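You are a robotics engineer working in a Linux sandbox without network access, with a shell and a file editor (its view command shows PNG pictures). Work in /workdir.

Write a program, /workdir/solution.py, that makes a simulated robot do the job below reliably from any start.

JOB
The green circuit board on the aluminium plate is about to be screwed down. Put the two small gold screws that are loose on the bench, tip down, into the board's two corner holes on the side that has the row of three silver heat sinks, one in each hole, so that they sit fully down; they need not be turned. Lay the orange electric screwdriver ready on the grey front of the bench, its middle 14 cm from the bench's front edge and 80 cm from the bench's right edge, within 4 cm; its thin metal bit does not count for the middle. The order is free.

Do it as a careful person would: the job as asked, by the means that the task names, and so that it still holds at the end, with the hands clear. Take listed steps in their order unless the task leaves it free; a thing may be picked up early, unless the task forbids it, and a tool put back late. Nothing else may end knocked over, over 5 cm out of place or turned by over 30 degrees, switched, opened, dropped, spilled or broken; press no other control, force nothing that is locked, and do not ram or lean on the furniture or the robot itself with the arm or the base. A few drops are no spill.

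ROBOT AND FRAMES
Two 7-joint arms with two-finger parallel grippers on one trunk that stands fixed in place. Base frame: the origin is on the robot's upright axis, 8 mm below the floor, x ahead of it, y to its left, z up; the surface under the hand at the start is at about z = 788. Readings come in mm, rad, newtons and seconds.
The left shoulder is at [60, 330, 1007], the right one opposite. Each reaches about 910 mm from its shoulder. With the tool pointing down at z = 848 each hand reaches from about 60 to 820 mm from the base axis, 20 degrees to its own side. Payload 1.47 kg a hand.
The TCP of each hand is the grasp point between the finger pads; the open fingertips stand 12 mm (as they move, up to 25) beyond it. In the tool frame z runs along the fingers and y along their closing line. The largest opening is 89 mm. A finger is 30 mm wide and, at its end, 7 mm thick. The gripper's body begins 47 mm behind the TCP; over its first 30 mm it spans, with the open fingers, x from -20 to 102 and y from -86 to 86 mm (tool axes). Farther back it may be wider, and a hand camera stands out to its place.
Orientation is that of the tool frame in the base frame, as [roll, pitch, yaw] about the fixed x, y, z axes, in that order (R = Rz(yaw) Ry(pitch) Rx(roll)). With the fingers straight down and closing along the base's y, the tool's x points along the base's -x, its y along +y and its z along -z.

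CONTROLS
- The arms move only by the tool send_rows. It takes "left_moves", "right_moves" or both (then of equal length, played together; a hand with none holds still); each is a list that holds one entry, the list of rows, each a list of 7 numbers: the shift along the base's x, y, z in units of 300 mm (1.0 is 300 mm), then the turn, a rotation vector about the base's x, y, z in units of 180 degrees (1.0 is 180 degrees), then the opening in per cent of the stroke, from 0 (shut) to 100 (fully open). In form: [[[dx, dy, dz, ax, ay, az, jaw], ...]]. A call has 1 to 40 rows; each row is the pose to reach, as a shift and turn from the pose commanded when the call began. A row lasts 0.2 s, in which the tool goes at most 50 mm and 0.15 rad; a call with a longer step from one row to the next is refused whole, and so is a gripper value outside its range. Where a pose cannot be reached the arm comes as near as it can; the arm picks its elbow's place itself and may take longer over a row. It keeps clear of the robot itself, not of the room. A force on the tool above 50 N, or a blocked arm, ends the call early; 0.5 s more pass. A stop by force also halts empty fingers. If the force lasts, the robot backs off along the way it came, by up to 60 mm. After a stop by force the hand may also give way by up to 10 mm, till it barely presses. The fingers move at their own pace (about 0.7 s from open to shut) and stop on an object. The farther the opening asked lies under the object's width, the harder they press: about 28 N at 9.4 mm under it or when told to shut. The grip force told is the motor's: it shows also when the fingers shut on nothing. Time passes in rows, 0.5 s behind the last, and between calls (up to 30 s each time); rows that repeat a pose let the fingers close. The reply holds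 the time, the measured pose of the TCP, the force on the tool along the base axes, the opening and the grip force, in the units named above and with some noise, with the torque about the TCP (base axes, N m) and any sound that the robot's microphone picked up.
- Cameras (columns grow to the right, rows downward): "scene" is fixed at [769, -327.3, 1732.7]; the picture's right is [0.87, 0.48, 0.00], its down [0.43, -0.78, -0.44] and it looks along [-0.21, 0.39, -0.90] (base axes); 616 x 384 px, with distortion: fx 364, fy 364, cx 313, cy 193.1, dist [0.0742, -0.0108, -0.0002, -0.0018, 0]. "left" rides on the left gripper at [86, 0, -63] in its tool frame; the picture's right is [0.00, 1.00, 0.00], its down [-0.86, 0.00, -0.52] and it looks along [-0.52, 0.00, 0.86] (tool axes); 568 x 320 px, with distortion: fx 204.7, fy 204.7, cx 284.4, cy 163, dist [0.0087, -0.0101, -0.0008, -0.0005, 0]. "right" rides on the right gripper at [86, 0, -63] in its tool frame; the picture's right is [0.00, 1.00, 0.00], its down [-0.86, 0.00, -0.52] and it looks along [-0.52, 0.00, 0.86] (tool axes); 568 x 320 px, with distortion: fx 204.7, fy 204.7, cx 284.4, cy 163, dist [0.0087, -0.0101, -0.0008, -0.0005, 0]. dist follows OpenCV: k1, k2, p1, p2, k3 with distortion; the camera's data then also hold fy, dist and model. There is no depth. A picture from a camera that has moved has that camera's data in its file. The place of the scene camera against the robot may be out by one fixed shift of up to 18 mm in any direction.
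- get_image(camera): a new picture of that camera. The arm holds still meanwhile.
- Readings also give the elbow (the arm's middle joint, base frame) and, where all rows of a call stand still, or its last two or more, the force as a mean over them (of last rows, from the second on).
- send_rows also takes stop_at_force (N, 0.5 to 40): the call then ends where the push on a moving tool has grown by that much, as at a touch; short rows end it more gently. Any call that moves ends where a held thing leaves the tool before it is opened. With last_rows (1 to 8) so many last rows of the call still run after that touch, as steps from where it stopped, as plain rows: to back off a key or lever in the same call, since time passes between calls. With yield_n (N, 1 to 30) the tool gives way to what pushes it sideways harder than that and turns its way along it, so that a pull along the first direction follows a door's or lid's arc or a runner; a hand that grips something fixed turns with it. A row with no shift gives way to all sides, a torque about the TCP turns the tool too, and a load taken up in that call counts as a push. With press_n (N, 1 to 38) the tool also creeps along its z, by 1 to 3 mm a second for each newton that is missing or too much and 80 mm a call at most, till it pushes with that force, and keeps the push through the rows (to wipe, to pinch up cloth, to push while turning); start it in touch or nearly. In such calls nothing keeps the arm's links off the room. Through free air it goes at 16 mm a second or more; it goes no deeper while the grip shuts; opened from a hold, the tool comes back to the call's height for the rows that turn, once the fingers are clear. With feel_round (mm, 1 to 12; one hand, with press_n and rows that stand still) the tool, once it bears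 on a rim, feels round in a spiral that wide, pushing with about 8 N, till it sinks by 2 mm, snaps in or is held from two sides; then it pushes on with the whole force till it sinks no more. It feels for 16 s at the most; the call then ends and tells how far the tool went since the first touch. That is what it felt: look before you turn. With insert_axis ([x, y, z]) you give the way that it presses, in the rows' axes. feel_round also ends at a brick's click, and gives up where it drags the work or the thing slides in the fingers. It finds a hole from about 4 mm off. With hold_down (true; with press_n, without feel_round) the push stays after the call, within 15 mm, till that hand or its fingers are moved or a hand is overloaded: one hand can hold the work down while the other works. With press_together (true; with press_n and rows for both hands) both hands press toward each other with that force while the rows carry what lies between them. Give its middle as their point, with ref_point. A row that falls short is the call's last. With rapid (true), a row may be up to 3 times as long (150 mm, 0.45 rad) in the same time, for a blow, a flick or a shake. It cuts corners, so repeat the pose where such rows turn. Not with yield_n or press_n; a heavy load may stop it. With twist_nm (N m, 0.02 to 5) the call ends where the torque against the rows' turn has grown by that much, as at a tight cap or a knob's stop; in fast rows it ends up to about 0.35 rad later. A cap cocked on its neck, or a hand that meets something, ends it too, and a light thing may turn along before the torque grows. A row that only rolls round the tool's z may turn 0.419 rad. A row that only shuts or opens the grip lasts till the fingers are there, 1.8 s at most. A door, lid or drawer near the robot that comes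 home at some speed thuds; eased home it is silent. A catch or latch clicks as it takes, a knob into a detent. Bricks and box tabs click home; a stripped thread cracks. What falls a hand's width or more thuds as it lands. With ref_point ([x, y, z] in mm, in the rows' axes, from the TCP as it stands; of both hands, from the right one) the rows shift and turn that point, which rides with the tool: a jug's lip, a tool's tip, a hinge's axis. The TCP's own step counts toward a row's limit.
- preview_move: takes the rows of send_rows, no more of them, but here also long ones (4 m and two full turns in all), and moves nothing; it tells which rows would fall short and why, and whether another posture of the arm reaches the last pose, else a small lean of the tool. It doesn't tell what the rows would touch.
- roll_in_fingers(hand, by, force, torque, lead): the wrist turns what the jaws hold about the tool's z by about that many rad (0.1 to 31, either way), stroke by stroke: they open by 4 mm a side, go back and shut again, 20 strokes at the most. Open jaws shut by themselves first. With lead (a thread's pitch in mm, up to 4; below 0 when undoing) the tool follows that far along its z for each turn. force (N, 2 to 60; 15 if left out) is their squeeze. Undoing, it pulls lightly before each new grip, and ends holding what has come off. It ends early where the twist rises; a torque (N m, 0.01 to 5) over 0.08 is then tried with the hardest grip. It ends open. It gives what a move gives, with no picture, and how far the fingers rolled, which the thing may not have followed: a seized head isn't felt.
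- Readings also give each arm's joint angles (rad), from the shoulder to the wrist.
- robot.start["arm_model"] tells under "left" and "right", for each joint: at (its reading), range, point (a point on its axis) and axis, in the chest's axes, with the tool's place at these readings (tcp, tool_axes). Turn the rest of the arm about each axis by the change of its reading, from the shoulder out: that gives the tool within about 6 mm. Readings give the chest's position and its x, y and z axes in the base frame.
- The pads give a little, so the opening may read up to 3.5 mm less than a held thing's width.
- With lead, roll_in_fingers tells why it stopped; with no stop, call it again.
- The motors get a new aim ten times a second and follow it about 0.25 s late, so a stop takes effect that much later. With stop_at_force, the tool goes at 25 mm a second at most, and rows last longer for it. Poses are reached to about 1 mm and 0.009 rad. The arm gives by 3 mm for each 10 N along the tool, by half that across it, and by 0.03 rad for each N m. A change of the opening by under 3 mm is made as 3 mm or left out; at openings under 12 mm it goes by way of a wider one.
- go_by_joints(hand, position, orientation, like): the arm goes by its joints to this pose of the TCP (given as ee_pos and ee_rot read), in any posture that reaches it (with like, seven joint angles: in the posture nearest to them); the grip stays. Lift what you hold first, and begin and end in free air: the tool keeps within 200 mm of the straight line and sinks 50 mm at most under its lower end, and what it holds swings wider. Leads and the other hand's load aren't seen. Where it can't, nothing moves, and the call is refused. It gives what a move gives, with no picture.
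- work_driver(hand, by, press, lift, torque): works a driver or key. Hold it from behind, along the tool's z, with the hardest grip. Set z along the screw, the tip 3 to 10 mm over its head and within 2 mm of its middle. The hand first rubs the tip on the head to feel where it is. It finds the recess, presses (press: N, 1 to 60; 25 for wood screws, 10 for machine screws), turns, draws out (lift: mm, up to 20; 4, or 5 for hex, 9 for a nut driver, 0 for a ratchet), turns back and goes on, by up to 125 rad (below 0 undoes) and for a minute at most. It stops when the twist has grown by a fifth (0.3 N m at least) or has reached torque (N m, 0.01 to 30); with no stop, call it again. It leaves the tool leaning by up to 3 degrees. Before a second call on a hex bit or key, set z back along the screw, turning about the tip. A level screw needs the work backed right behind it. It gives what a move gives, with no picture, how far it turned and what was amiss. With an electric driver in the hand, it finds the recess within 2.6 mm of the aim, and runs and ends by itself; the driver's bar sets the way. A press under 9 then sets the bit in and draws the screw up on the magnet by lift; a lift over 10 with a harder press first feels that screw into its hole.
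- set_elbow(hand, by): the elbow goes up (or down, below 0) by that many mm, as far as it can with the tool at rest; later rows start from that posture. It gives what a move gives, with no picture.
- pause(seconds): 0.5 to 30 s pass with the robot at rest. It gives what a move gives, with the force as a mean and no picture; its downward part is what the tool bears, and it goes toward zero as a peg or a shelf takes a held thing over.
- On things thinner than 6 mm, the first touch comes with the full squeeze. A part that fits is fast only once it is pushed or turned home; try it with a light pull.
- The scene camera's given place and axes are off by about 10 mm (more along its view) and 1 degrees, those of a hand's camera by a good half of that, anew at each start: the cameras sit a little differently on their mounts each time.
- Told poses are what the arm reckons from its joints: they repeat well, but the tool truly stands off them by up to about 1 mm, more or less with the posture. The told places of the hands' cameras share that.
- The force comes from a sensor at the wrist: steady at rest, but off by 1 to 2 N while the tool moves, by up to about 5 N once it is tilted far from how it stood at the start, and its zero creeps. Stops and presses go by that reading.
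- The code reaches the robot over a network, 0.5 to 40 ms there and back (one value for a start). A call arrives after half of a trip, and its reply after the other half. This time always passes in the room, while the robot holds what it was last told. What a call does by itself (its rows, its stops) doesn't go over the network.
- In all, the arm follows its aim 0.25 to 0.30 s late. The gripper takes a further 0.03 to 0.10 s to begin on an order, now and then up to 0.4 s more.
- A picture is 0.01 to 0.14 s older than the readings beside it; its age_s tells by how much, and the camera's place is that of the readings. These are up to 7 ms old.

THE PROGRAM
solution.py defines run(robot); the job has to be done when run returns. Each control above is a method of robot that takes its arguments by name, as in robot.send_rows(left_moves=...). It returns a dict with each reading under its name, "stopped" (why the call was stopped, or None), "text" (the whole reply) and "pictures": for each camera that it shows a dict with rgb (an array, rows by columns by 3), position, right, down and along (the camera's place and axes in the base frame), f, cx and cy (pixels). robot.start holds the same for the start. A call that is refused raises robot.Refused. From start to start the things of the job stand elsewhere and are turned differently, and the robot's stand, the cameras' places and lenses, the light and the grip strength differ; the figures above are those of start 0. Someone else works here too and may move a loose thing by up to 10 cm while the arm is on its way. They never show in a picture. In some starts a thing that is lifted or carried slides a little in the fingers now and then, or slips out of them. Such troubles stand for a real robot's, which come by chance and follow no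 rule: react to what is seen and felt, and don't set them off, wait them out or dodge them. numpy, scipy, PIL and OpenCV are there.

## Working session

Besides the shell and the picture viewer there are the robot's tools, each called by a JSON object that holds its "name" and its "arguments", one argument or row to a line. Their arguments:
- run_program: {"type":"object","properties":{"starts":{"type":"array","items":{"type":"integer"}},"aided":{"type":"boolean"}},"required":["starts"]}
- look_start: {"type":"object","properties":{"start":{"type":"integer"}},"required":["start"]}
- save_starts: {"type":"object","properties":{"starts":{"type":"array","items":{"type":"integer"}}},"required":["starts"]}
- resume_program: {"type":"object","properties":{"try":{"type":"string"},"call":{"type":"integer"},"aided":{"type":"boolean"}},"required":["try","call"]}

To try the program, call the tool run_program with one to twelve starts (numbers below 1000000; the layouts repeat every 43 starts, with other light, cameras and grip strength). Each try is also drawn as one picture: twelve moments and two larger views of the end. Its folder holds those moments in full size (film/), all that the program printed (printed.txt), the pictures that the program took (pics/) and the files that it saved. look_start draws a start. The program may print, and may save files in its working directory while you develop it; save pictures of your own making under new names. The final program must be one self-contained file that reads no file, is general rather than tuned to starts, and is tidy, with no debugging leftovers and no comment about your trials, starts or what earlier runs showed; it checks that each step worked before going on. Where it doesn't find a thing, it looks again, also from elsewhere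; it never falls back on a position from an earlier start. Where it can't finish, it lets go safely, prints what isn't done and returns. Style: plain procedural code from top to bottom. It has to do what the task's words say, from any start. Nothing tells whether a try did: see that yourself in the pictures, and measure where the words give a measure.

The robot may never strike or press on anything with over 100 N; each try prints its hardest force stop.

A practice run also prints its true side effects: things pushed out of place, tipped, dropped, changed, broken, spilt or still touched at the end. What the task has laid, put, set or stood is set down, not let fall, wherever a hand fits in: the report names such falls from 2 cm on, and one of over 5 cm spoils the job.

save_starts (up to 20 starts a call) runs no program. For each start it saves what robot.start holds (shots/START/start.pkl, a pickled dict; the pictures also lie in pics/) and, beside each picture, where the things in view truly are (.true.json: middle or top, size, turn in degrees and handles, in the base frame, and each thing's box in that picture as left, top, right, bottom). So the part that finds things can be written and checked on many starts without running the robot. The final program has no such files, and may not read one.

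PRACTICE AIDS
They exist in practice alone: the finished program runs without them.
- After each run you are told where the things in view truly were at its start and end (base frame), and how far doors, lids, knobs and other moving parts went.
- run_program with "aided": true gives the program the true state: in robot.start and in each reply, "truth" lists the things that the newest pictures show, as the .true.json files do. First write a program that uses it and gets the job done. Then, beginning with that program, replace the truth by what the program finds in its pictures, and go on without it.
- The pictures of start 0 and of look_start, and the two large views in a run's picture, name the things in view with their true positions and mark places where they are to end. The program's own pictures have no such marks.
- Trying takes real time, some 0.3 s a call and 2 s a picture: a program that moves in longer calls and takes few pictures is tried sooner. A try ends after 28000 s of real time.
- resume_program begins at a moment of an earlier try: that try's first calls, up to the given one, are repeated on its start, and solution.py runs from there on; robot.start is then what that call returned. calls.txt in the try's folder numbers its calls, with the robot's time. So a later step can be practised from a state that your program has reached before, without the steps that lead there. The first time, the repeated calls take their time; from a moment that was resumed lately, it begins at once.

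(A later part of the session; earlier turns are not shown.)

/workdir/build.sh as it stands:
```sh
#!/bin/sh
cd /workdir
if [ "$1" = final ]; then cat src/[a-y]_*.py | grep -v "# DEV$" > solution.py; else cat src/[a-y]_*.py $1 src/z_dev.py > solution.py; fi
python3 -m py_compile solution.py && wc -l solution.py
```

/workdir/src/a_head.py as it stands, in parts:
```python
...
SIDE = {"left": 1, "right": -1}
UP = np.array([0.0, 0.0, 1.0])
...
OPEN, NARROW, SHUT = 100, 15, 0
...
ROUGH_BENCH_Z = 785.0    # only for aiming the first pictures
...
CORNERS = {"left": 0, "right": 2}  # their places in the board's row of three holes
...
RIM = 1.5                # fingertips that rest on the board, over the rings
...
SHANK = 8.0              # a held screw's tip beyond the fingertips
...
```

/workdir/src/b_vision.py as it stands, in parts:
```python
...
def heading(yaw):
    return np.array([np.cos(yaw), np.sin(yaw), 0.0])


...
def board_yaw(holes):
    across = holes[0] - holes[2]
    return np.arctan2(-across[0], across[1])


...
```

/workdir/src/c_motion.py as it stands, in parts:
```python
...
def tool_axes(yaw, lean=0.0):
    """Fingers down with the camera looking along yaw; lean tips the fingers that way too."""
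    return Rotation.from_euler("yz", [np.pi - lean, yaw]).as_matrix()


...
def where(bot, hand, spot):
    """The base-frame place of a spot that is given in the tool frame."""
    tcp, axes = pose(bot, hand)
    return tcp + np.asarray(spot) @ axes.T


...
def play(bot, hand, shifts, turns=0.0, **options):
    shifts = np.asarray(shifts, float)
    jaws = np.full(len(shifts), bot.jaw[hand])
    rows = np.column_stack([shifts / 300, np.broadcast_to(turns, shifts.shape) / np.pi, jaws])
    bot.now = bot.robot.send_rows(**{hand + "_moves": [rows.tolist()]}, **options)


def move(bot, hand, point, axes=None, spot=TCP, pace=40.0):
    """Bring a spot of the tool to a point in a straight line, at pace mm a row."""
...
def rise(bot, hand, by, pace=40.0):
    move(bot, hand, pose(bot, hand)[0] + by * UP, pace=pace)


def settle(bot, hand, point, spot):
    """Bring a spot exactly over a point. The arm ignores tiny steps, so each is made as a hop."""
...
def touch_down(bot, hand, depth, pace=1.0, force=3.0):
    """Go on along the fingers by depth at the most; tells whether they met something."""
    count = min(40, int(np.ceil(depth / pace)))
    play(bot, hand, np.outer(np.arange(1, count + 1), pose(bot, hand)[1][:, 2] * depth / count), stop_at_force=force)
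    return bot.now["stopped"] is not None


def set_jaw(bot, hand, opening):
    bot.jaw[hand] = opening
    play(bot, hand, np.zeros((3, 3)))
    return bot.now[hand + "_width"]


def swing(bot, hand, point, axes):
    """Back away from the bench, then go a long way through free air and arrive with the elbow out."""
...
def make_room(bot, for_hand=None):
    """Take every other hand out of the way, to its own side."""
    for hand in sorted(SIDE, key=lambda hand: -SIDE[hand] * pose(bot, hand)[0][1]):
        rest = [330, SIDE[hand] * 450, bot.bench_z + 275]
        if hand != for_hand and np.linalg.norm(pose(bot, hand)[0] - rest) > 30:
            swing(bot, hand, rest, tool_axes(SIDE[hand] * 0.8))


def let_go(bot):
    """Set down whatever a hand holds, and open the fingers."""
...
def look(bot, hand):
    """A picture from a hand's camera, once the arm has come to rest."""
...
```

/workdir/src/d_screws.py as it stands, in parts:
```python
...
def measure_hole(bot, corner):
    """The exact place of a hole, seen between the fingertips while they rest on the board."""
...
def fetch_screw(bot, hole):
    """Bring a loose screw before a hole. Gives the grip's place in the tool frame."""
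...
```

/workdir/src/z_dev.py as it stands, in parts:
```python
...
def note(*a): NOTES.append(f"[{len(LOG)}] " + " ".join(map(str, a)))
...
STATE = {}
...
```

```bash
cd /workdir && cat > tmp/exp6.py <<'E'
VARS = 'ABCD'
def tr(bot, hole):
    H = [np.array(t['top']) for t in bot.now['truth'] if 'screw hole' in t['name']]
    if H:
        h = min(H, key=lambda h: np.linalg.norm(h - hole.place))
        if np.linalg.norm(h - hole.place) < 20: hole.true = h
    h = getattr(hole, 'true', hole.place)
    T = [t for t in bot.now['truth'] if t['name'] == 'board screw' and np.linalg.norm(t['centre'] - h) < 90]
    if not T: return None
    t = min(T, key=lambda t: np.linalg.norm(t['centre'] - h)); return (t['centre'] - h).round().astype(int).tolist() + [t['tilt'], int(t['yaw'])]
def trial(bot, hole, grip, v):
    hand = hole.hand; OFF = 2.4
    inward = -hole.side * heading(board_yaw(bot.row) + np.pi / 2)
    beside = hole.place + OFF * inward
    steps = []
    def rec(tag):
        p = where(bot, hand, grip) - hole.place
        steps.append((tag, [round(float(x), 1) for x in (p @ heading(board_yaw(bot.row)), p @ inward, p[2] - z0)], bot.now[hand + '_width'], bot.now[hand + '_force'][2], tr(bot, hole)))
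    move(bot, hand, beside, hole.axes, grip + [-15, 0, SHANK + 14], pace=20); look(bot, hand)
    move(bot, hand, beside, hole.axes, grip + [0, 0, SHANK + 4], pace=5)
    for height in [SHANK + 2] + [RIM + 3] * 7:
        settle(bot, hand, beside, grip + [0, 0, height])
        touch_down(bot, hand, height + 3, 0.7)
        miss = where(bot, hand, grip) - beside
        if np.abs(miss[:2]).max() < 0.3: break
    z0 = miss[2]; beside = beside + miss; rec('down')
    set_jaw(bot, hand, NARROW); rec('open')
    rise(bot, hand, 7, pace=3)
    def slide(over, n=10, **k):
        d = hole.place - over * inward - where(bot, hand, grip); d[2] = 0
        play(bot, hand, np.outer(np.minimum(1, np.arange(1, n + 4) / n), d), **k); rec('slid')
    if v in 'AB':
        set_jaw(bot, hand, 0 if v == 'A' else 5.5 / .89)
        touch_down(bot, hand, 7, .5, force=2); rec('touch')
        slide(.7 if v == 'A' else .3, press_n=4)
    if v == 'C':
        set_jaw(bot, hand, 6 / .89)
        touch_down(bot, hand, 7, .5, force=1); rec('touch')
        slide(.3)
    if v == 'D':
        move(bot, hand, beside + 1.2 * UP, hole.axes, grip, pace=1.5)
        set_jaw(bot, hand, 0); rec('grip')
        slide(0)
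    touch_down(bot, hand, 3, .5, force=2); rec('press')
    if v == 'D': set_jaw(bot, hand, NARROW)
    rise(bot, hand, 12, pace=3); set_jaw(bot, hand, NARROW); look(bot, hand); rec('end')
    STATE.setdefault('out', []).append((v, hole.side, hand, steps))
def run(robot):
    bot = SimpleNamespace(robot=robot, now=robot.start, jaw=dict.fromkeys(SIDE, OPEN), gain={}, fix={},
                          bench_z=ROUGH_BENCH_Z, row=None, holes={}, driver_place=None)
    k = int(abs(robot.start['left_ee_pos'][0]) * 10)
    for n, corner in enumerate(CORNERS):
        for _ in range(2):
            try:
                hole = measure_hole(bot, corner)
                trial(bot, hole, fetch_screw(bot, hole), VARS[(k + n) % len(VARS)]); break
            except (RuntimeError, robot.Refused) as e: note('TROUBLE', e); let_go(bot)
    make_room(bot, 'left'); swing(bot, 'left', [150, 600, 1060], tool_axes(1.8, -0.2)); look(bot, 'left')
E
cat > tmp/v.py <<'E'
import sys,glob,pickle
R=[]
for d in sorted(glob.glob(f'/workdir/runs/{sys.argv[1]}_start*')):
    L,ST=pickle.load(open(d+'/log.pkl','rb'))
    for o in ST.get('out',[]): R.append((o[0],d.split('start')[1],o))
    for n in open(d+'/notes.txt'):
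        if 'TROUBLE' in n or 'Error' in n: print(d[-8:],n[:150].strip())
for v,s,o in sorted(R,key=lambda r:r[0]):
    st=o[3]
    if len(sys.argv)>2:
        print(v,s,o[1],o[2]); [print('    ',*x) for x in st]
    else: print(v,s,o[1],o[2][0],' '.join(f"{x[0][:2]}{x[1] if x[0] not in ('end','open') else ''}{x[4][:4] if x[4] else None}".replace(' ','') for x in st if x[0]!='down'))
E
./build.sh tmp/exp6.py
```

```text
837 solution.py
```

{"name": "run_program", "arguments": {
  "starts": [0,1,2,4,5,6],
  "aided": true
}}

```text
start 0: the program ran to its end; ended at 254 s after 187 calls; force stops 0; side effects: none; picture: runs/020_start0/film.png
truly, at the start (base frame, mm): near left screw hole top [707.0, 196.0, 797.0], turned -94.0 degrees; near right screw hole top [704.0, 29.0, 797.0], turned -94.0 degrees; electric screwdriver middle [589.0, -227.0, 810.0], turned -95.0 degrees; grey bench front top [480.0, 275.0, 788.0], turned -94.0 degrees; direction switch middle [586.0, -223.0, 834.0], slid to 0.0 (shut 0.0, open 9.0); torque ring middle [596.0, -126.0, 810.0], turned to -0.0 degrees (shut -60.0, open 60.0); screwdriver bit middle [600.0, -85.0, 810.0], turned to -0.0 degrees (shut 0.0, open 360.0); screwdriver trigger middle [616.0, -183.0, 810.0], turned to -0.0 degrees (shut 0.0, open 6.0); air screwdriver bit middle [768.0, -116.0, 796.0], turned to 0.0 degrees (shut 0.0, open 360.0); aluminium chassis plate middle [797.0, 86.0, 835.0], turned -91.0 degrees
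truly, at the end (base frame, mm): near left screw hole top [707.0, 196.0, 797.0], turned -94.0 degrees; near right screw hole top [704.0, 29.0, 797.0], turned -94.0 degrees; electric screwdriver middle [589.0, -227.0, 810.0], turned -95.0 degrees; grey bench front top [480.0, 275.0, 788.0], turned -94.0 degrees; direction switch middle [586.0, -223.0, 834.0], slid to 0.0 (shut 0.0, open 9.0)
truly, parts that move: direction switch slides from 0 (shut) to 9 (open) mm: 0 at the start, 0 to 0 on the way, 0 at the end; torque ring turns from -60 (shut) to 60 (open) degrees: -0 at the start, -0 to -0 on the way, -0 at the end; screwdriver bit turns from 0 (shut) to 360 (open) degrees: -0 at the start, -0 to -0 on the way, -0 at the end; screwdriver trigger turns from 0 (shut) to 6 (open) degrees: -0 at the start, -0 to -0 on the way, -0 at the end; air screwdriver bit turns from 0 (shut) to 360 (open) degrees: 0 at the start, 0 to 0 on the way, 0 at the end

start 1: the program ran to its end; ended at 237 s after 177 calls; force stops 0; side effects: none; picture: runs/020_start1/film.png
truly, at the start (base frame, mm): board screw middle [462.0, 110.0, 787.0], turned -97.0 degrees; near left screw hole top [643.0, -4.0, 798.0], turned -97.0 degrees; board screw middle [443.0, -59.0, 787.0], turned -97.0 degrees; near right screw hole top [632.0, -171.0, 798.0], turned -97.0 degrees; electric screwdriver middle [503.0, -321.0, 810.0], turned -87.0 degrees; grey bench front top [419.0, 84.0, 788.0], turned -97.0 degrees; direction switch middle [500.0, -317.0, 834.0], slid to 0.0 (shut 0.0, open 9.0); screwdriver trigger middle [523.0, -273.0, 810.0], turned to -0.0 degrees (shut 0.0, open 6.0); torque ring middle [494.0, -220.0, 810.0], turned to -0.0 degrees (shut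 -60.0, open 60.0); screwdriver bit middle [492.0, -179.0, 810.0], turned to -0.0 degrees (shut 0.0, open 360.0); air screwdriver bit middle [689.0, -318.0, 797.0], turned to 0.0 degrees (shut 0.0, open 360.0); aluminium chassis plate middle [727.0, -118.0, 836.0], turned -94.0 degrees; thermistor wire middle [774.0, -206.0, 844.0]; coiled air hose middle [824.0, -438.0, 1048.0]; sensor lead middle [768.0, -287.0, 804.0]; sensor lead middle [769.0, -283.0, 804.0]
truly, at the end (base frame, mm): near left screw hole top [643.0, -4.0, 798.0], turned -97.0 degrees; board screw middle [632.0, -171.0, 797.0], turned -100.0 degrees; near right screw hole top [632.0, -171.0, 798.0], turned -97.0 degrees; electric screwdriver middle [503.0, -321.0, 810.0], turned -87.0 degrees; grey bench front top [419.0, 84.0, 788.0], turned -97.0 degrees; direction switch middle [500.0, -317.0, 834.0], slid to 0.0 (shut 0.0, open 9.0); screwdriver trigger middle [523.0, -273.0, 810.0], turned to -0.0 degrees (shut 0.0, open 6.0); torque ring middle [494.0, -220.0, 810.0], turned to -0.0 degrees (shut -60.0, open 60.0); screwdriver bit middle [492.0, -179.0, 810.0], turned to -0.0 degrees (shut 0.0, open 360.0)
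truly, parts that move: direction switch slides from 0 (shut) to 9 (open) mm: 0 at the start, 0 to 0 on the way, 0 at the end; screwdriver trigger turns from 0 (shut) to 6 (open) degrees: -0 at the start, -0 to -0 on the way, -0 at the end; torque ring turns from -60 (shut) to 60 (open) degrees: -0 at the start, -0 to -0 on the way, -0 at the end; screwdriver bit turns from 0 (shut) to 360 (open) degrees: -0 at the start, -0 to -0 on the way, -0 at the end; air screwdriver bit turns from 0 (shut) to 360 (open) degrees: 0 at the start, 0 to 0 on the way, 0 at the end; air screwdriver lever turns from 0 (shut) to 6 (open) degrees: -0 at the start, -0 to -0 on the way, -0 at the end

start 2: the program ran to its end; ended at 214 s after 165 calls; force stops 0; side effects: none; picture: runs/020_start2/film.png
truly, at the start (base frame, mm): near left screw hole top [593.0, 47.0, 795.0], turned -93.0 degrees; near right screw hole top [592.0, -120.0, 795.0], turned -93.0 degrees; electric screwdriver middle [482.0, -292.0, 807.0], turned -94.0 degrees; grey bench front top [365.0, 123.0, 785.0], turned -93.0 degrees; direction switch middle [479.0, -288.0, 832.0], slid to 0.0 (shut 0.0, open 9.0); torque ring middle [486.0, -191.0, 807.0], turned to -0.0 degrees (shut -60.0, open 60.0); screwdriver trigger middle [507.0, -247.0, 807.0], turned to -0.0 degrees (shut 0.0, open 6.0); screwdriver bit middle [489.0, -150.0, 807.0], turned to -0.0 degrees (shut 0.0, open 360.0); air screwdriver bit middle [657.0, -264.0, 794.0], turned to 0.0 degrees (shut 0.0, open 360.0); power board middle [665.0, -37.0, 825.0], turned -90.0 degrees; aluminium chassis plate middle [684.0, -62.0, 833.0], turned -90.0 degrees; thermistor wire middle [736.0, -147.0, 841.0]; coiled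 air hose middle [799.0, -376.0, 1045.0]; bright blue parts bin middle [565.0, 356.0, 808.0], turned -95.0 degrees; sensor lead middle [735.0, -228.0, 801.0]; sensor lead middle [735.0, -225.0, 801.0]
truly, at the end (base frame, mm): near left screw hole top [593.0, 47.0, 795.0], turned -93.0 degrees; board screw middle [592.0, -120.0, 794.0], turned -97.0 degrees; near right screw hole top [592.0, -120.0, 795.0], turned -93.0 degrees; electric screwdriver middle [482.0, -292.0, 807.0], turned -94.0 degrees; grey bench front top [365.0, 123.0, 785.0], turned -93.0 degrees; direction switch middle [479.0, -288.0, 832.0], slid to 0.0 (shut 0.0, open 9.0); screwdriver trigger middle [507.0, -247.0, 807.0], turned to -0.0 degrees (shut 0.0, open 6.0); torque ring middle [486.0, -191.0, 807.0], turned to -0.0 degrees (shut -60.0, open 60.0); screwdriver bit middle [489.0, -150.0, 807.0], turned to -0.0 degrees (shut 0.0, open 360.0)
truly, parts that move: direction switch slides from 0 (shut) to 9 (open) mm: 0 at the start, 0 to 0 on the way, 0 at the end; torque ring turns from -60 (shut) to 60 (open) degrees: -0 at the start, -0 to -0 on the way, -0 at the end; screwdriver trigger turns from 0 (shut) to 6 (open) degrees: -0 at the start, -0 to -0 on the way, -0 at the end; screwdriver bit turns from 0 (shut) to 360 (open) degrees: -0 at the start, -0 to -0 on the way, -0 at the end; air screwdriver bit turns from 0 (shut) to 360 (open) degrees: 0 at the start, 0 to 0 on the way, 0 at the end; air screwdriver lever turns from 0 (shut) to 6 (open) degrees: -0 at the start, -0 to -0 on the way, -0 at the end

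start 4: the program ran to its end; ended at 207 s after 161 calls; force stops 0; side effects: none; picture: runs/020_start4/film.png
truly, at the start (base frame, mm): near left screw hole top [683.0, 65.0, 788.0], turned -94.0 degrees; board screw middle [486.0, 0.0, 777.0], turned -94.0 degrees; near right screw hole top [681.0, -102.0, 788.0], turned -94.0 degrees; electric screwdriver middle [608.0, -370.0, 801.0], turned -98.0 degrees; grey bench front top [455.0, 142.0, 779.0], turned -94.0 degrees; direction switch middle [605.0, -366.0, 825.0], slid to 0.0 (shut 0.0, open 9.0); torque ring middle [619.0, -270.0, 801.0], turned to -0.0 degrees (shut -60.0, open 60.0); screwdriver trigger middle [636.0, -327.0, 801.0], turned to -0.0 degrees (shut 0.0, open 6.0); screwdriver bit middle [624.0, -229.0, 801.0], turned to -0.0 degrees (shut 0.0, open 360.0); air screwdriver bit middle [746.0, -246.0, 787.0], turned to 0.0 degrees (shut 0.0, open 360.0); coiled air hose middle [887.0, -359.0, 1038.0]; small panel lug middle [815.0, -342.0, 781.0], turned -174.0 degrees; sensor lead middle [823.0, -210.0, 794.0]; sensor lead middle [824.0, -206.0, 794.0]; aluminium chassis plate middle [773.0, -44.0, 826.0], turned -91.0 degrees; thermistor wire middle [824.0, -129.0, 834.0]
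truly, at the end (base frame, mm): near left screw hole top [683.0, 65.0, 788.0], turned -94.0 degrees; board screw middle [681.0, -102.0, 787.0], turned -131.0 degrees; near right screw hole top [681.0, -102.0, 788.0], turned -94.0 degrees; electric screwdriver middle [608.0, -370.0, 801.0], turned -98.0 degrees; grey bench front top [455.0, 142.0, 779.0], turned -94.0 degrees; direction switch middle [605.0, -366.0, 825.0], slid to 0.0 (shut 0.0, open 9.0); screwdriver trigger middle [636.0, -327.0, 801.0], turned to -0.0 degrees (shut 0.0, open 6.0); torque ring middle [619.0, -270.0, 801.0], turned to -0.0 degrees (shut -60.0, open 60.0); screwdriver bit middle [624.0, -229.0, 801.0], turned to -0.0 degrees (shut 0.0, open 360.0)
truly, parts that move: direction switch slides from 0 (shut) to 9 (open) mm: 0 at the start, 0 to 0 on the way, 0 at the end; torque ring turns from -60 (shut) to 60 (open) degrees: -0 at the start, -0 to -0 on the way, -0 at the end; screwdriver trigger turns from 0 (shut) to 6 (open) degrees: -0 at the start, -0 to -0 on the way, -0 at the end; screwdriver bit turns from 0 (shut) to 360 (open) degrees: -0 at the start, -0 to -0 on the way, -0 at the end; air screwdriver bit turns from 0 (shut) to 360 (open) degrees: 0 at the start, 0 to 0 on the way, 0 at the end

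start 5: the program ran to its end; ended at 226 s after 177 calls; force stops 0; side effects: none; picture: runs/020_start5/film.png
truly, at the start (base frame, mm): near left screw hole top [639.0, 126.0, 781.0], turned -94.0 degrees; near right screw hole top [636.0, -41.0, 781.0], turned -94.0 degrees; electric screwdriver middle [577.0, -267.0, 794.0], turned -153.0 degrees; grey bench front top [412.0, 204.0, 772.0], turned -94.0 degrees; direction switch middle [579.0, -263.0, 818.0], slid to 0.0 (shut 0.0, open 9.0); screwdriver trigger middle [628.0, -265.0, 794.0], turned to -0.0 degrees (shut 0.0, open 6.0); torque ring middle [665.0, -219.0, 794.0], turned to 0.0 degrees (shut -60.0, open 60.0); power board middle [710.0, 41.0, 811.0], turned -91.0 degrees; screwdriver bit middle [702.0, -200.0, 794.0], turned to -0.0 degrees (shut 0.0, open 360.0); air screwdriver bit middle [700.0, -186.0, 780.0], turned to 0.0 degrees (shut 0.0, open 360.0); bright blue parts bin middle [614.0, 435.0, 795.0], turned -96.0 degrees; aluminium chassis plate middle [728.0, 16.0, 819.0], turned -91.0 degrees; thermistor wire middle [779.0, -69.0, 827.0]; dark blue parts bin middle [688.0, 424.0, 792.0], turned -96.0 degrees; coiled air hose middle [840.0, -299.0, 1031.0]; sensor lead middle [778.0, -150.0, 787.0]
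truly, at the end (base frame, mm): near left screw hole top [639.0, 126.0, 781.0], turned -94.0 degrees; electric screwdriver middle [577.0, -267.0, 794.0], turned -153.0 degrees; grey bench front top [412.0, 204.0, 772.0], turned -94.0 degrees; direction switch middle [579.0, -263.0, 818.0], slid to 0.0 (shut 0.0, open 9.0); screwdriver trigger middle [628.0, -265.0, 794.0], turned to -0.0 degrees (shut 0.0, open 6.0); screwdriver cord middle [629.0, -645.0, 777.0]
truly, parts that move: direction switch slides from 0 (shut) to 9 (open) mm: 0 at the start, 0 to 0 on the way, 0 at the end; screwdriver trigger turns from 0 (shut) to 6 (open) degrees: -0 at the start, -0 to -0 on the way, -0 at the end; torque ring turns from -60 (shut) to 60 (open) degrees: 0 at the start, 0 to 0 on the way, 0 at the end; screwdriver bit turns from 0 (shut) to 360 (open) degrees: -0 at the start, -0 to -0 on the way, -0 at the end; air screwdriver bit turns from 0 (shut) to 360 (open) degrees: 0 at the start, 0 to 0 on the way, 0 at the end; air screwdriver lever turns from 0 (shut) to 6 (open) degrees: -0 at the start, -0 to -0 on the way, -0 at the end

start 6: the program ran to its end; ended at 217 s after 164 calls; force stops 0; side effects: none; picture: runs/020_start6/film.png
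truly, at the start (base frame, mm): board screw middle [368.0, 248.0, 783.0], turned -86.0 degrees; near left screw hole top [566.0, 170.0, 793.0], turned -86.0 degrees; board screw middle [381.0, 79.0, 783.0], turned -86.0 degrees; near right screw hole top [587.0, 5.0, 793.0], turned -86.0 degrees; electric screwdriver middle [532.0, -190.0, 806.0], turned -168.0 degrees; grey bench front top [330.0, 215.0, 784.0], turned -86.0 degrees; direction switch middle [535.0, -186.0, 830.0], slid to 0.0 (shut 0.0, open 9.0); power board middle [649.0, 97.0, 823.0], turned -83.0 degrees; bright blue parts bin middle [497.0, 473.0, 807.0], turned -88.0 degrees; screwdriver trigger middle [582.0, -202.0, 806.0], turned to -0.0 degrees (shut 0.0, open 6.0); dark blue parts bin middle [573.0, 472.0, 804.0], turned -87.0 degrees; aluminium chassis plate middle [670.0, 75.0, 831.0], turned -83.0 degrees; torque ring middle [630.0, -166.0, 806.0], turned to 0.0 degrees (shut -60.0, open 60.0); dark green screw box middle [656.0, 454.0, 810.0], turned -87.0 degrees; screwdriver bit middle [671.0, -158.0, 806.0], turned to -0.0 degrees (shut 0.0, open 360.0); thermistor wire middle [733.0, -3.0, 840.0]
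truly, at the end (base frame, mm): near left screw hole top [566.0, 170.0, 793.0], turned -86.0 degrees; near right screw hole top [587.0, 5.0, 793.0], turned -86.0 degrees; electric screwdriver middle [532.0, -190.0, 806.0], turned -168.0 degrees; grey bench front top [330.0, 215.0, 784.0], turned -86.0 degrees; direction switch middle [535.0, -186.0, 830.0], slid to 0.0 (shut 0.0, open 9.0); screwdriver cord middle [632.0, -530.0, 789.0]; screwdriver trigger middle [582.0, -202.0, 806.0], turned to -0.0 degrees (shut 0.0, open 6.0); terminal screw middle [498.0, 627.0, 787.0], turned 115.0 degrees
truly, parts that move: direction switch slides from 0 (shut) to 9 (open) mm: 0 at the start, 0 to 0 on the way, 0 at the end; screwdriver trigger turns from 0 (shut) to 6 (open) degrees: -0 at the start, -0 to -0 on the way, -0 at the end; torque ring turns from -60 (shut) to 60 (open) degrees: 0 at the start, 0 to 0 on the way, 0 at the end; screwdriver bit turns from 0 (shut) to 360 (open) degrees: -0 at the start, -0 to -0 on the way, -0 at the end; air screwdriver bit turns from 0 (shut) to 360 (open) degrees: 0 at the start, 0 to 0 on the way, 0 at the end
```

```bash
cd /workdir && python3 tmp/v.py 020
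```

```text
A 1 1 l op[-1,-2,1,0] to[-0.2,2.1,4.2][-1,-2,1,0] sl[0.5,-0.1,4.3][-1,-1,1,5] pr[0.6,-0.0,4.3][-1,-1,1,4] en[-1,-1,1,12]
B 0 1 l op[1,-2,1,0] to[0.4,2.8,4.0][1,-3,1,4] sl[0.2,0.8,2.6][0,-3,2,42] pr[-0.1,-0.2,2.0][0,-4,5,82] en[4,-11,1,0]
B 1 -1 r op[0,2,1,0] to[0.2,2.2,4.2][0,2,1,0] sl[0.6,0.3,2.3][0,0,-1,0] pr[0.3,0.2,2.0][0,0,-1,0] en[0,0,-1,0]
B 2 1 l op[0,-3,1,0] to[-0.4,2.5,4.3][0,-3,1,0] sl[0.0,2.1,3.8][1,-2,2,16] pr[0.0,0.7,2.8][0,2,3,49] en[1,1,-3,5]
B 6 1 l op[1,-2,2,0] to[0.2,2.4,3.8][1,-2,2,2] sl[-0.1,1.7,3.9][0,-1,2,1] pr[-0.0,0.2,3.4][0,-1,1,16] en[0,-1,1,16]
C 0 -1 l op[0,2,1,0] to[-0.0,2.4,1.9][-1,2,1,0] sl[0.3,-0.2,2.1][0,0,-1,0] pr[0.4,-0.2,-0.2][0,0,-1,0] en[0,0,-1,0]
C 2 -1 r op[0,3,1,0] to[0.2,2.8,1.6][0,3,1,1] sl[-0.0,-0.8,1.9][0,0,-1,0] pr[0.2,-0.6,-0.2][0,0,-1,0] en[0,0,-1,0]
C 4 1 l op[0,-2,1,0] to[-0.3,2.9,2.1][0,-2,1,0] sl[0.7,-0.7,2.1][0,0,-1,0] pr[0.3,-0.4,-0.1][0,1,-1,0] en[0,1,-1,0]
C 5 1 l op[0,-3,1,0] to[0.8,1.9,2.4][0,-2,1,0] sl[-0.4,-0.1,2.4][0,0,-1,0] pr[-0.1,0.1,-0.3][0,0,-1,0] en[0,0,-1,0]
C 6 -1 l op[0,2,2,0] to[-0.1,2.5,1.7][0,2,2,0] sl[0.7,-0.5,1.5][1,0,-1,0] pr[0.7,-0.3,-0.4][1,-1,-1,0] en[1,-1,-1,0]
D 4 -1 r op[0,3,1,0] gr[0.2,2.6,0.9][0,3,2,0] sl[0.3,-0.5,0.8][0,0,1,0] pr[0.3,-0.6,0.8][0,0,1,0] en[0,0,-1,0]
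D 5 -1 r op[0,2,1,0] gr[-0.1,2.3,1.4][0,2,1,0] sl[0.2,-0.0,1.0][2,10,1,0] pr[0.2,-0.0,-0.7][2,10,1,0] en[2,17,1,0]
```

```bash
cd /workdir && python3 tmp/v.py 020 v | grep -v "open\|down" | sed -n 1,52p
```

```text
A 1 1 left
     touch [-0.2, 2.1, 4.2] 0.0 0.5 [-1, -2, 1, 0, -97]
     slid [0.5, -0.1, 4.3] 0.0 2.8 [-1, -1, 1, 5, -94]
     press [0.6, -0.0, 4.3] 0.0 0.8 [-1, -1, 1, 4, -94]
     end [-0.4, -0.6, 16.4] 12.9 -0.3 [-1, -1, 1, 12, -93]
B 0 1 left
     touch [0.4, 2.8, 4.0] 4.7 0.3 [1, -3, 1, 4, -95]
     slid [0.2, 0.8, 2.6] 4.3 3.2 [0, -3, 2, 42, -100]
     press [-0.1, -0.2, 2.0] 5.1 0.1 [0, -4, 5, 82, -149]
     end [-0.2, -0.6, 14.4] 12.9 -0.2 [4, -11, 1, 0, -114]
B 1 -1 right
     touch [0.2, 2.2, 4.2] 4.8 -0.1 [0, 2, 1, 0, -97]
     slid [0.6, 0.3, 2.3] 2.2 3.9 [0, 0, -1, 0, -100]
     press [0.3, 0.2, 2.0] 4.8 -0.3 [0, 0, -1, 0, -100]
     end [-0.6, 0.3, 14.2] 13.7 -0.2 [0, 0, -1, 0, -100]
B 2 1 left
     touch [-0.4, 2.5, 4.3] 3.6 0.9 [0, -3, 1, 0, -95]
     slid [0.0, 2.1, 3.8] 5.2 3.6 [1, -2, 2, 16, -96]
     press [0.0, 0.7, 2.8] 4.9 1.1 [0, 2, 3, 49, -110]
     end [0.2, -0.7, 14.9] 12.8 0.0 [1, 1, -3, 5, -113]
B 6 1 left
     touch [0.2, 2.4, 3.8] 4.1 1.5 [1, -2, 2, 2, -87]
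     slid [-0.1, 1.7, 3.9] 3.6 3.5 [0, -1, 2, 1, -87]
     press [-0.0, 0.2, 3.4] 4.8 -0.2 [0, -1, 1, 16, -86]
     end [-0.1, -0.4, 15.9] 12.7 0.1 [0, -1, 1, 16, -86]
C 0 -1 left
     touch [-0.0, 2.4, 1.9] 6.6 0.1 [-1, 2, 1, 0, -94]
     slid [0.3, -0.2, 2.1] 6.6 -0.4 [0, 0, -1, 0, -97]
     press [0.4, -0.2, -0.2] 6.6 0.1 [0, 0, -1, 0, -97]
     end [0.6, -0.1, 12.1] 13.7 -0.2 [0, 0, -1, 0, -97]
C 2 -1 right
     touch [0.2, 2.8, 1.6] 6.8 0.5 [0, 3, 1, 1, -94]
     slid [-0.0, -0.8, 1.9] 6.8 -0.1 [0, 0, -1, 0, -97]
     press [0.2, -0.6, -0.2] 6.8 0.4 [0, 0, -1, 0, -97]
     end [0.2, -1.1, 11.8] 13.7 0.0 [0, 0, -1, 0, -97]
C 4 1 left
     touch [-0.3, 2.9, 2.1] 6.6 0.5 [0, -2, 1, 0, -94]
     slid [0.7, -0.7, 2.1] 6.6 0.1 [0, 0, -1, 0, -97]
     press [0.3, -0.4, -0.1] 6.6 2.0 [0, 1, -1, 0, -99]
     end [0.4, -0.6, 11.6] 13.6 -0.2 [0, 1, -1, 0, -101]
C 5 1 left
     touch [0.8, 1.9, 2.4] 6.8 1.0 [0, -2, 1, 0, -94]
     slid [-0.4, -0.1, 2.4] 6.8 0.6 [0, 0, -1, 0, -97]
     press [-0.1, 0.1, -0.3] 6.8 1.8 [0, 0, -1, 0, -97]
     end [-0.6, -0.1, 11.2] 13.7 0.1 [0, 0, -1, 0, -98]
C 6 -1 left
     touch [-0.1, 2.5, 1.7] 7.1 0.7 [0, 2, 2, 0, -86]
     slid [0.7, -0.5, 1.5] 6.9 -0.2 [1, 0, -1, 0, -86]
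     press [0.7, -0.3, -0.4] 6.9 0.3 [1, -1, -1, 0, -87]
     end [0.3, -0.7, 11.7] 12.7 0.0 [1, -1, -1, 0, -87]
D 4 -1 right
     grip [0.2, 2.6, 0.9] 7.3 0.1 [0, 3, 2, 0, -130]
```

```bash
cd /workdir && python3 - <<'E'
import pickle,glob,numpy as np
for d in sorted(glob.glob('runs/020_start*')):
    L,ST=pickle.load(open(d+'/log.pkl','rb'))
    prev=None
    for i,l in enumerate(L):
        if l['name']!='send_rows': continue
        h='left' if 'left_moves' in l['kw'] else 'right'
        j=l['kw'][h+'_moves'][0][-1][-1]
        if 5<j<8 and prev!=j:
            print(d[-7:],h,round(j*.89,2),[(x['r'][h+'_width'],x['r'][h+'_grasp_force']) for x in L[i-1:i+5]])
        prev=j
E
```

```text
_start0 left 5.5 [(13.3, 0.1), (4.7, 0.0), (4.7, 0.0), (4.3, 1.4), (5.1, 3.1), (5.1, 2.5)]
_start0 left 6.0 [(13.3, 0.1), (6.6, 0.1), (6.6, 0.4), (6.6, 0.1), (6.6, 0.1), (6.6, 0.0)]
_start1 right 5.5 [(13.3, 0.1), (4.8, 0.0), (4.8, 0.0), (2.2, 0.8), (4.8, 0.2), (4.4, 0.1)]
_start2 left 5.5 [(13.7, 0.1), (4.9, 0.1), (3.6, 0.6), (5.2, 0.8), (4.9, 1.4), (4.9, 0.1)]
_start2 right 6.0 [(13.1, 0.1), (6.8, 0.3), (6.8, 0.1), (6.8, 0.0), (6.8, 0.1), (6.8, 0.1)]
_start4 left 6.0 [(13.3, 0.1), (6.6, 0.0), (6.6, 0.2), (6.6, 0.2), (6.6, 0.3), (6.6, 0.2)]
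_start5 left 6.0 [(13.1, 0.0), (6.8, 0.2), (6.8, 0.6), (6.8, 0.0), (6.8, 0.5), (6.8, 0.1)]
_start6 left 5.5 [(13.2, 0.0), (4.8, 0.0), (4.1, 0.6), (3.6, 0.3), (4.8, 0.0), (4.8, 0.1)]
_start6 left 6.0 [(13.2, 0.0), (6.9, 0.1), (7.1, 0.1), (6.9, 0.0), (6.9, 0.0), (6.9, 0.0)]
```

```bash
cd /workdir && cat > tmp/exp7.py <<'E'
def run(robot):
    def go(j, n=3):
        rows = [[[0, 0, 0, 0, 0, 0, j]] * n]
        r = robot.send_rows(left_moves=rows, right_moves=rows); return r['left_width'], r['right_width']
    for start in (15, 0, 20):
        for j in np.arange(5, 9.6, .25):
            a = go(start); note(start, j, round(j * .89, 2), a, go(j))
E
./build.sh tmp/exp7.py
```

```text
786 solution.py
```

{"name": "run_program", "arguments": {
  "starts": [0,43],
  "aided": true
}}

```text
start 0: the program ran to its end; ended at 158 s after 114 calls; force stops 0; side effects: none; picture: runs/021_start0/film.png
truly, at the start (base frame, mm): near left screw hole top [707.0, 196.0, 797.0], turned -94.0 degrees; near right screw hole top [704.0, 29.0, 797.0], turned -94.0 degrees; electric screwdriver middle [589.0, -227.0, 810.0], turned -95.0 degrees; grey bench front top [480.0, 275.0, 788.0], turned -94.0 degrees; direction switch middle [586.0, -223.0, 834.0], slid to 0.0 (shut 0.0, open 9.0); torque ring middle [596.0, -126.0, 810.0], turned to -0.0 degrees (shut -60.0, open 60.0); screwdriver bit middle [600.0, -85.0, 810.0], turned to -0.0 degrees (shut 0.0, open 360.0); screwdriver trigger middle [616.0, -183.0, 810.0], turned to -0.0 degrees (shut 0.0, open 6.0); air screwdriver bit middle [768.0, -116.0, 796.0], turned to 0.0 degrees (shut 0.0, open 360.0); aluminium chassis plate middle [797.0, 86.0, 835.0], turned -91.0 degrees
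truly, at the end (base frame, mm): near left screw hole top [707.0, 196.0, 797.0], turned -94.0 degrees; near right screw hole top [704.0, 29.0, 797.0], turned -94.0 degrees; electric screwdriver middle [589.0, -227.0, 810.0], turned -95.0 degrees; grey bench front top [480.0, 275.0, 788.0], turned -94.0 degrees; direction switch middle [586.0, -223.0, 834.0], slid to 0.0 (shut 0.0, open 9.0); torque ring middle [596.0, -126.0, 810.0], turned to -0.0 degrees (shut -60.0, open 60.0); screwdriver bit middle [600.0, -85.0, 810.0], turned to -0.0 degrees (shut 0.0, open 360.0); screwdriver trigger middle [616.0, -183.0, 810.0], turned to -0.0 degrees (shut 0.0, open 6.0); air screwdriver bit middle [768.0, -116.0, 796.0], turned to 0.0 degrees (shut 0.0, open 360.0); aluminium chassis plate middle [797.0, 86.0, 835.0], turned -91.0 degrees
truly, parts that move: direction switch slides from 0 (shut) to 9 (open) mm: 0 at the start, 0 to 0 on the way, 0 at the end; torque ring turns from -60 (shut) to 60 (open) degrees: -0 at the start, -0 to -0 on the way, -0 at the end; screwdriver bit turns from 0 (shut) to 360 (open) degrees: -0 at the start, -0 to -0 on the way, -0 at the end; screwdriver trigger turns from 0 (shut) to 6 (open) degrees: -0 at the start, -0 to -0 on the way, -0 at the end; air screwdriver bit turns from 0 (shut) to 360 (open) degrees: 0 at the start, 0 to 0 on the way, 0 at the end

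start 43: the program ran to its end; ended at 153 s after 114 calls; force stops 0; side effects: none; picture: runs/021_start43/film.png
truly, at the start (base frame, mm): near left screw hole top [707.0, 196.0, 795.0], turned -94.0 degrees; near right screw hole top [704.0, 29.0, 795.0], turned -94.0 degrees; electric screwdriver middle [589.0, -227.0, 808.0], turned -95.0 degrees; grey bench front top [480.0, 275.0, 786.0], turned -94.0 degrees; direction switch middle [586.0, -223.0, 832.0], slid to 0.0 (shut 0.0, open 9.0); torque ring middle [596.0, -126.0, 808.0], turned to -0.0 degrees (shut -60.0, open 60.0); screwdriver bit middle [600.0, -85.0, 808.0], turned to -0.0 degrees (shut 0.0, open 360.0); screwdriver trigger middle [616.0, -183.0, 808.0], turned to -0.0 degrees (shut 0.0, open 6.0)
truly, at the end (base frame, mm): near left screw hole top [707.0, 196.0, 795.0], turned -94.0 degrees; near right screw hole top [704.0, 29.0, 795.0], turned -94.0 degrees; electric screwdriver middle [589.0, -227.0, 808.0], turned -95.0 degrees; grey bench front top [480.0, 275.0, 786.0], turned -94.0 degrees; direction switch middle [586.0, -223.0, 832.0], slid to 0.0 (shut 0.0, open 9.0); torque ring middle [596.0, -126.0, 808.0], turned to -0.0 degrees (shut -60.0, open 60.0); screwdriver bit middle [600.0, -85.0, 808.0], turned to -0.0 degrees (shut 0.0, open 360.0); screwdriver trigger middle [616.0, -183.0, 808.0], turned to -0.0 degrees (shut 0.0, open 6.0)
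truly, parts that move: direction switch slides from 0 (shut) to 9 (open) mm: 0 at the start, 0 to 0 on the way, 0 at the end; torque ring turns from -60 (shut) to 60 (open) degrees: -0 at the start, -0 to -0 on the way, -0 at the end; screwdriver bit turns from 0 (shut) to 360 (open) degrees: -0 at the start, -0 to -0 on the way, -0 at the end; screwdriver trigger turns from 0 (shut) to 6 (open) degrees: -0 at the start, -0 to -0 on the way, -0 at the end
```

```bash
cd /workdir && paste <(cut -d' ' -f2- runs/021_start0/notes.txt) <(cut -d' ' -f7- runs/021_start43/notes.txt)
```

```text
15 5.0 4.45 (13.7, 13.7) (5.1, 5.1)	(3.6, 3.9)
15 5.25 4.67 (13.3, 13.3) (4.3, 4.7)	(4.7, 3.6)
15 5.5 4.9 (13.3, 13.7) (4.7, 5.5)	(3.9, 5.7)
15 5.75 5.12 (13.7, 13.7) (5.5, 4.7)	(3.9, 5.2)
15 6.0 5.34 (13.7, 12.9) (5.1, 5.9)	(4.4, 6.5)
15 6.25 5.56 (12.9, 13.3) (5.9, 5.9)	(4.7, 4.4)
15 6.5 5.78 (13.3, 13.3) (6.2, 6.2)	(5.7, 5.2)
15 6.75 6.01 (13.3, 13.7) (6.2, 6.6)	(5.2, 6.5)
15 7.0 6.23 (13.7, 12.9) (7.0, 5.9)	(6.8, 7.3)
15 7.25 6.45 (13.3, 12.9) (6.2, 5.9)	(6.0, 6.0)
15 7.5 6.68 (13.3, 12.9) (6.2, 5.9)	(5.7, 6.5)
15 7.75 6.9 (13.7, 13.3) (7.0, 5.9)	(7.5, 6.8)
15 8.0 7.12 (13.3, 13.3) (6.2, 6.2)	(6.8, 8.1)
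15 8.25 7.34 (13.3, 13.3) (6.6, 6.6)	(8.1, 8.1)
15 8.5 7.56 (13.7, 13.7) (7.4, 7.4)	(8.1, 8.3)
15 8.75 7.79 (13.7, 13.7) (7.0, 7.0)	(8.3, 6.8)
15 9.0 8.01 (13.3, 13.3) (8.6, 8.2)	(8.8, 7.5)
15 9.25 8.23 (13.7, 13.3) (9.4, 8.6)	(7.5, 7.5)
15 9.5 8.46 (13.3, 13.3) (8.2, 9.0)	(7.5, 9.1)
0 5.0 4.45 (0.0, 0.0) (3.9, 3.9)	(3.9, 3.9)
0 5.25 4.67 (0.0, 0.0) (3.9, 3.9)	(3.9, 3.9)
0 5.5 4.9 (0.0, 0.0) (3.9, 3.9)	(3.9, 3.9)
0 5.75 5.12 (0.0, 0.0) (5.9, 5.9)	(6.0, 6.0)
0 6.0 5.34 (0.0, 0.0) (5.9, 5.9)	(6.0, 6.0)
0 6.25 5.56 (0.0, 0.0) (5.9, 5.9)	(6.0, 6.0)
0 6.5 5.78 (0.0, 0.0) (5.9, 5.9)	(6.0, 6.0)
0 6.75 6.01 (0.0, 0.0) (5.9, 5.9)	(6.0, 6.0)
0 7.0 6.23 (0.0, 0.0) (5.9, 5.9)	(6.0, 6.0)
0 7.25 6.45 (0.0, 0.0) (5.9, 5.9)	(6.0, 6.0)
0 7.5 6.68 (0.0, 0.0) (5.9, 5.9)	(6.0, 6.0)
0 7.75 6.9 (0.0, 0.0) (5.9, 5.9)	(6.0, 6.0)
0 8.0 7.12 (0.0, 0.0) (8.2, 8.2)	(8.1, 8.1)
0 8.25 7.34 (0.0, 0.0) (8.2, 8.2)	(8.1, 8.1)
0 8.5 7.56 (0.0, 0.0) (8.2, 8.2)	(8.1, 8.1)
0 8.75 7.79 (0.0, 0.0) (8.2, 8.2)	(8.1, 8.1)
0 9.0 8.01 (0.0, 0.0) (8.2, 8.2)	(8.1, 8.1)
0 9.25 8.23 (0.0, 0.0) (8.2, 8.2)	(8.1, 8.1)
0 9.5 8.46 (0.0, 0.0) (8.2, 8.2)	(8.1, 8.1)
20 5.0 4.45 (17.9, 17.9) (3.9, 3.9)	(3.9, 3.9)
20 5.25 4.67 (17.9, 17.9) (3.9, 3.9)	(3.9, 3.9)
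20 5.5 4.9 (17.9, 17.9) (5.9, 5.5)	(3.9, 3.9)
20 5.75 5.12 (17.9, 17.6) (5.5, 5.5)	(6.0, 5.7)
20 6.0 5.34 (17.6, 17.6) (5.5, 5.1)	(5.7, 5.7)
20 6.25 5.56 (17.6, 17.2) (5.1, 4.3)	(5.7, 5.2)
20 6.5 5.78 (17.9, 17.6) (5.9, 5.1)	(5.2, 6.5)
20 6.75 6.01 (17.9, 17.9) (6.2, 6.2)	(6.5, 6.8)
20 7.0 6.23 (17.6, 17.2) (6.6, 6.2)	(6.5, 5.7)
20 7.25 6.45 (17.9, 17.6) (5.9, 7.0)	(7.3, 7.3)
20 7.5 6.68 (17.9, 17.2) (5.9, 6.2)	(6.5, 6.0)
20 7.75 6.9 (17.9, 17.6) (5.9, 7.0)	(7.3, 6.5)
20 8.0 7.12 (17.9, 17.9) (7.4, 6.2)	(6.0, 6.8)
20 8.25 7.34 (17.6, 17.2) (7.4, 6.6)	(6.5, 7.5)
20 8.5 7.56 (17.6, 17.6) (7.0, 7.4)	(6.8, 7.3)
20 8.75 7.79 (17.9, 17.6) (8.6, 7.0)	(8.1, 8.3)
20 9.0 8.01 (17.2, 17.2) (9.0, 9.0)	(8.1, 6.8)
20 9.25 8.23 (17.9, 17.6) (7.4, 7.0)	(7.5, 8.1)
20 9.5 8.46 (17.6, 17.2) (7.4, 9.0)	(7.5, 8.1)
```

```bash
cd /workdir && python3 - <<'E'
s=open('tmp/exp6.py').read()
s=s.replace("VARS = 'ABCD'","VARS = 'CF'")
s=s.replace("""    if v == 'C':
        set_jaw(bot, hand, 6 / .89)
""","""    if v in 'CF':
        lo, hi = (6.3, 7.05) if v == 'C' else (5.6, 6.3)
        while not lo < set_jaw(bot, hand, (lo + hi) / 2 / .89) < hi: set_jaw(bot, hand, NARROW)
""")
open('tmp/exp6.py','w').write(s)
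s=open('tmp/v.py').read()
s=s.replace("print(v,s,o[1],o[2][0],","print(v,s,o[1],o[2][0],st[2][2],'dyaw',(st[-1][4] or [0]*5)[4]-(st[1][4] or [0]*5)[4],")
open('tmp/v.py','w').write(s)
E
./build.sh tmp/exp6.py
```

```text
838 solution.py
```

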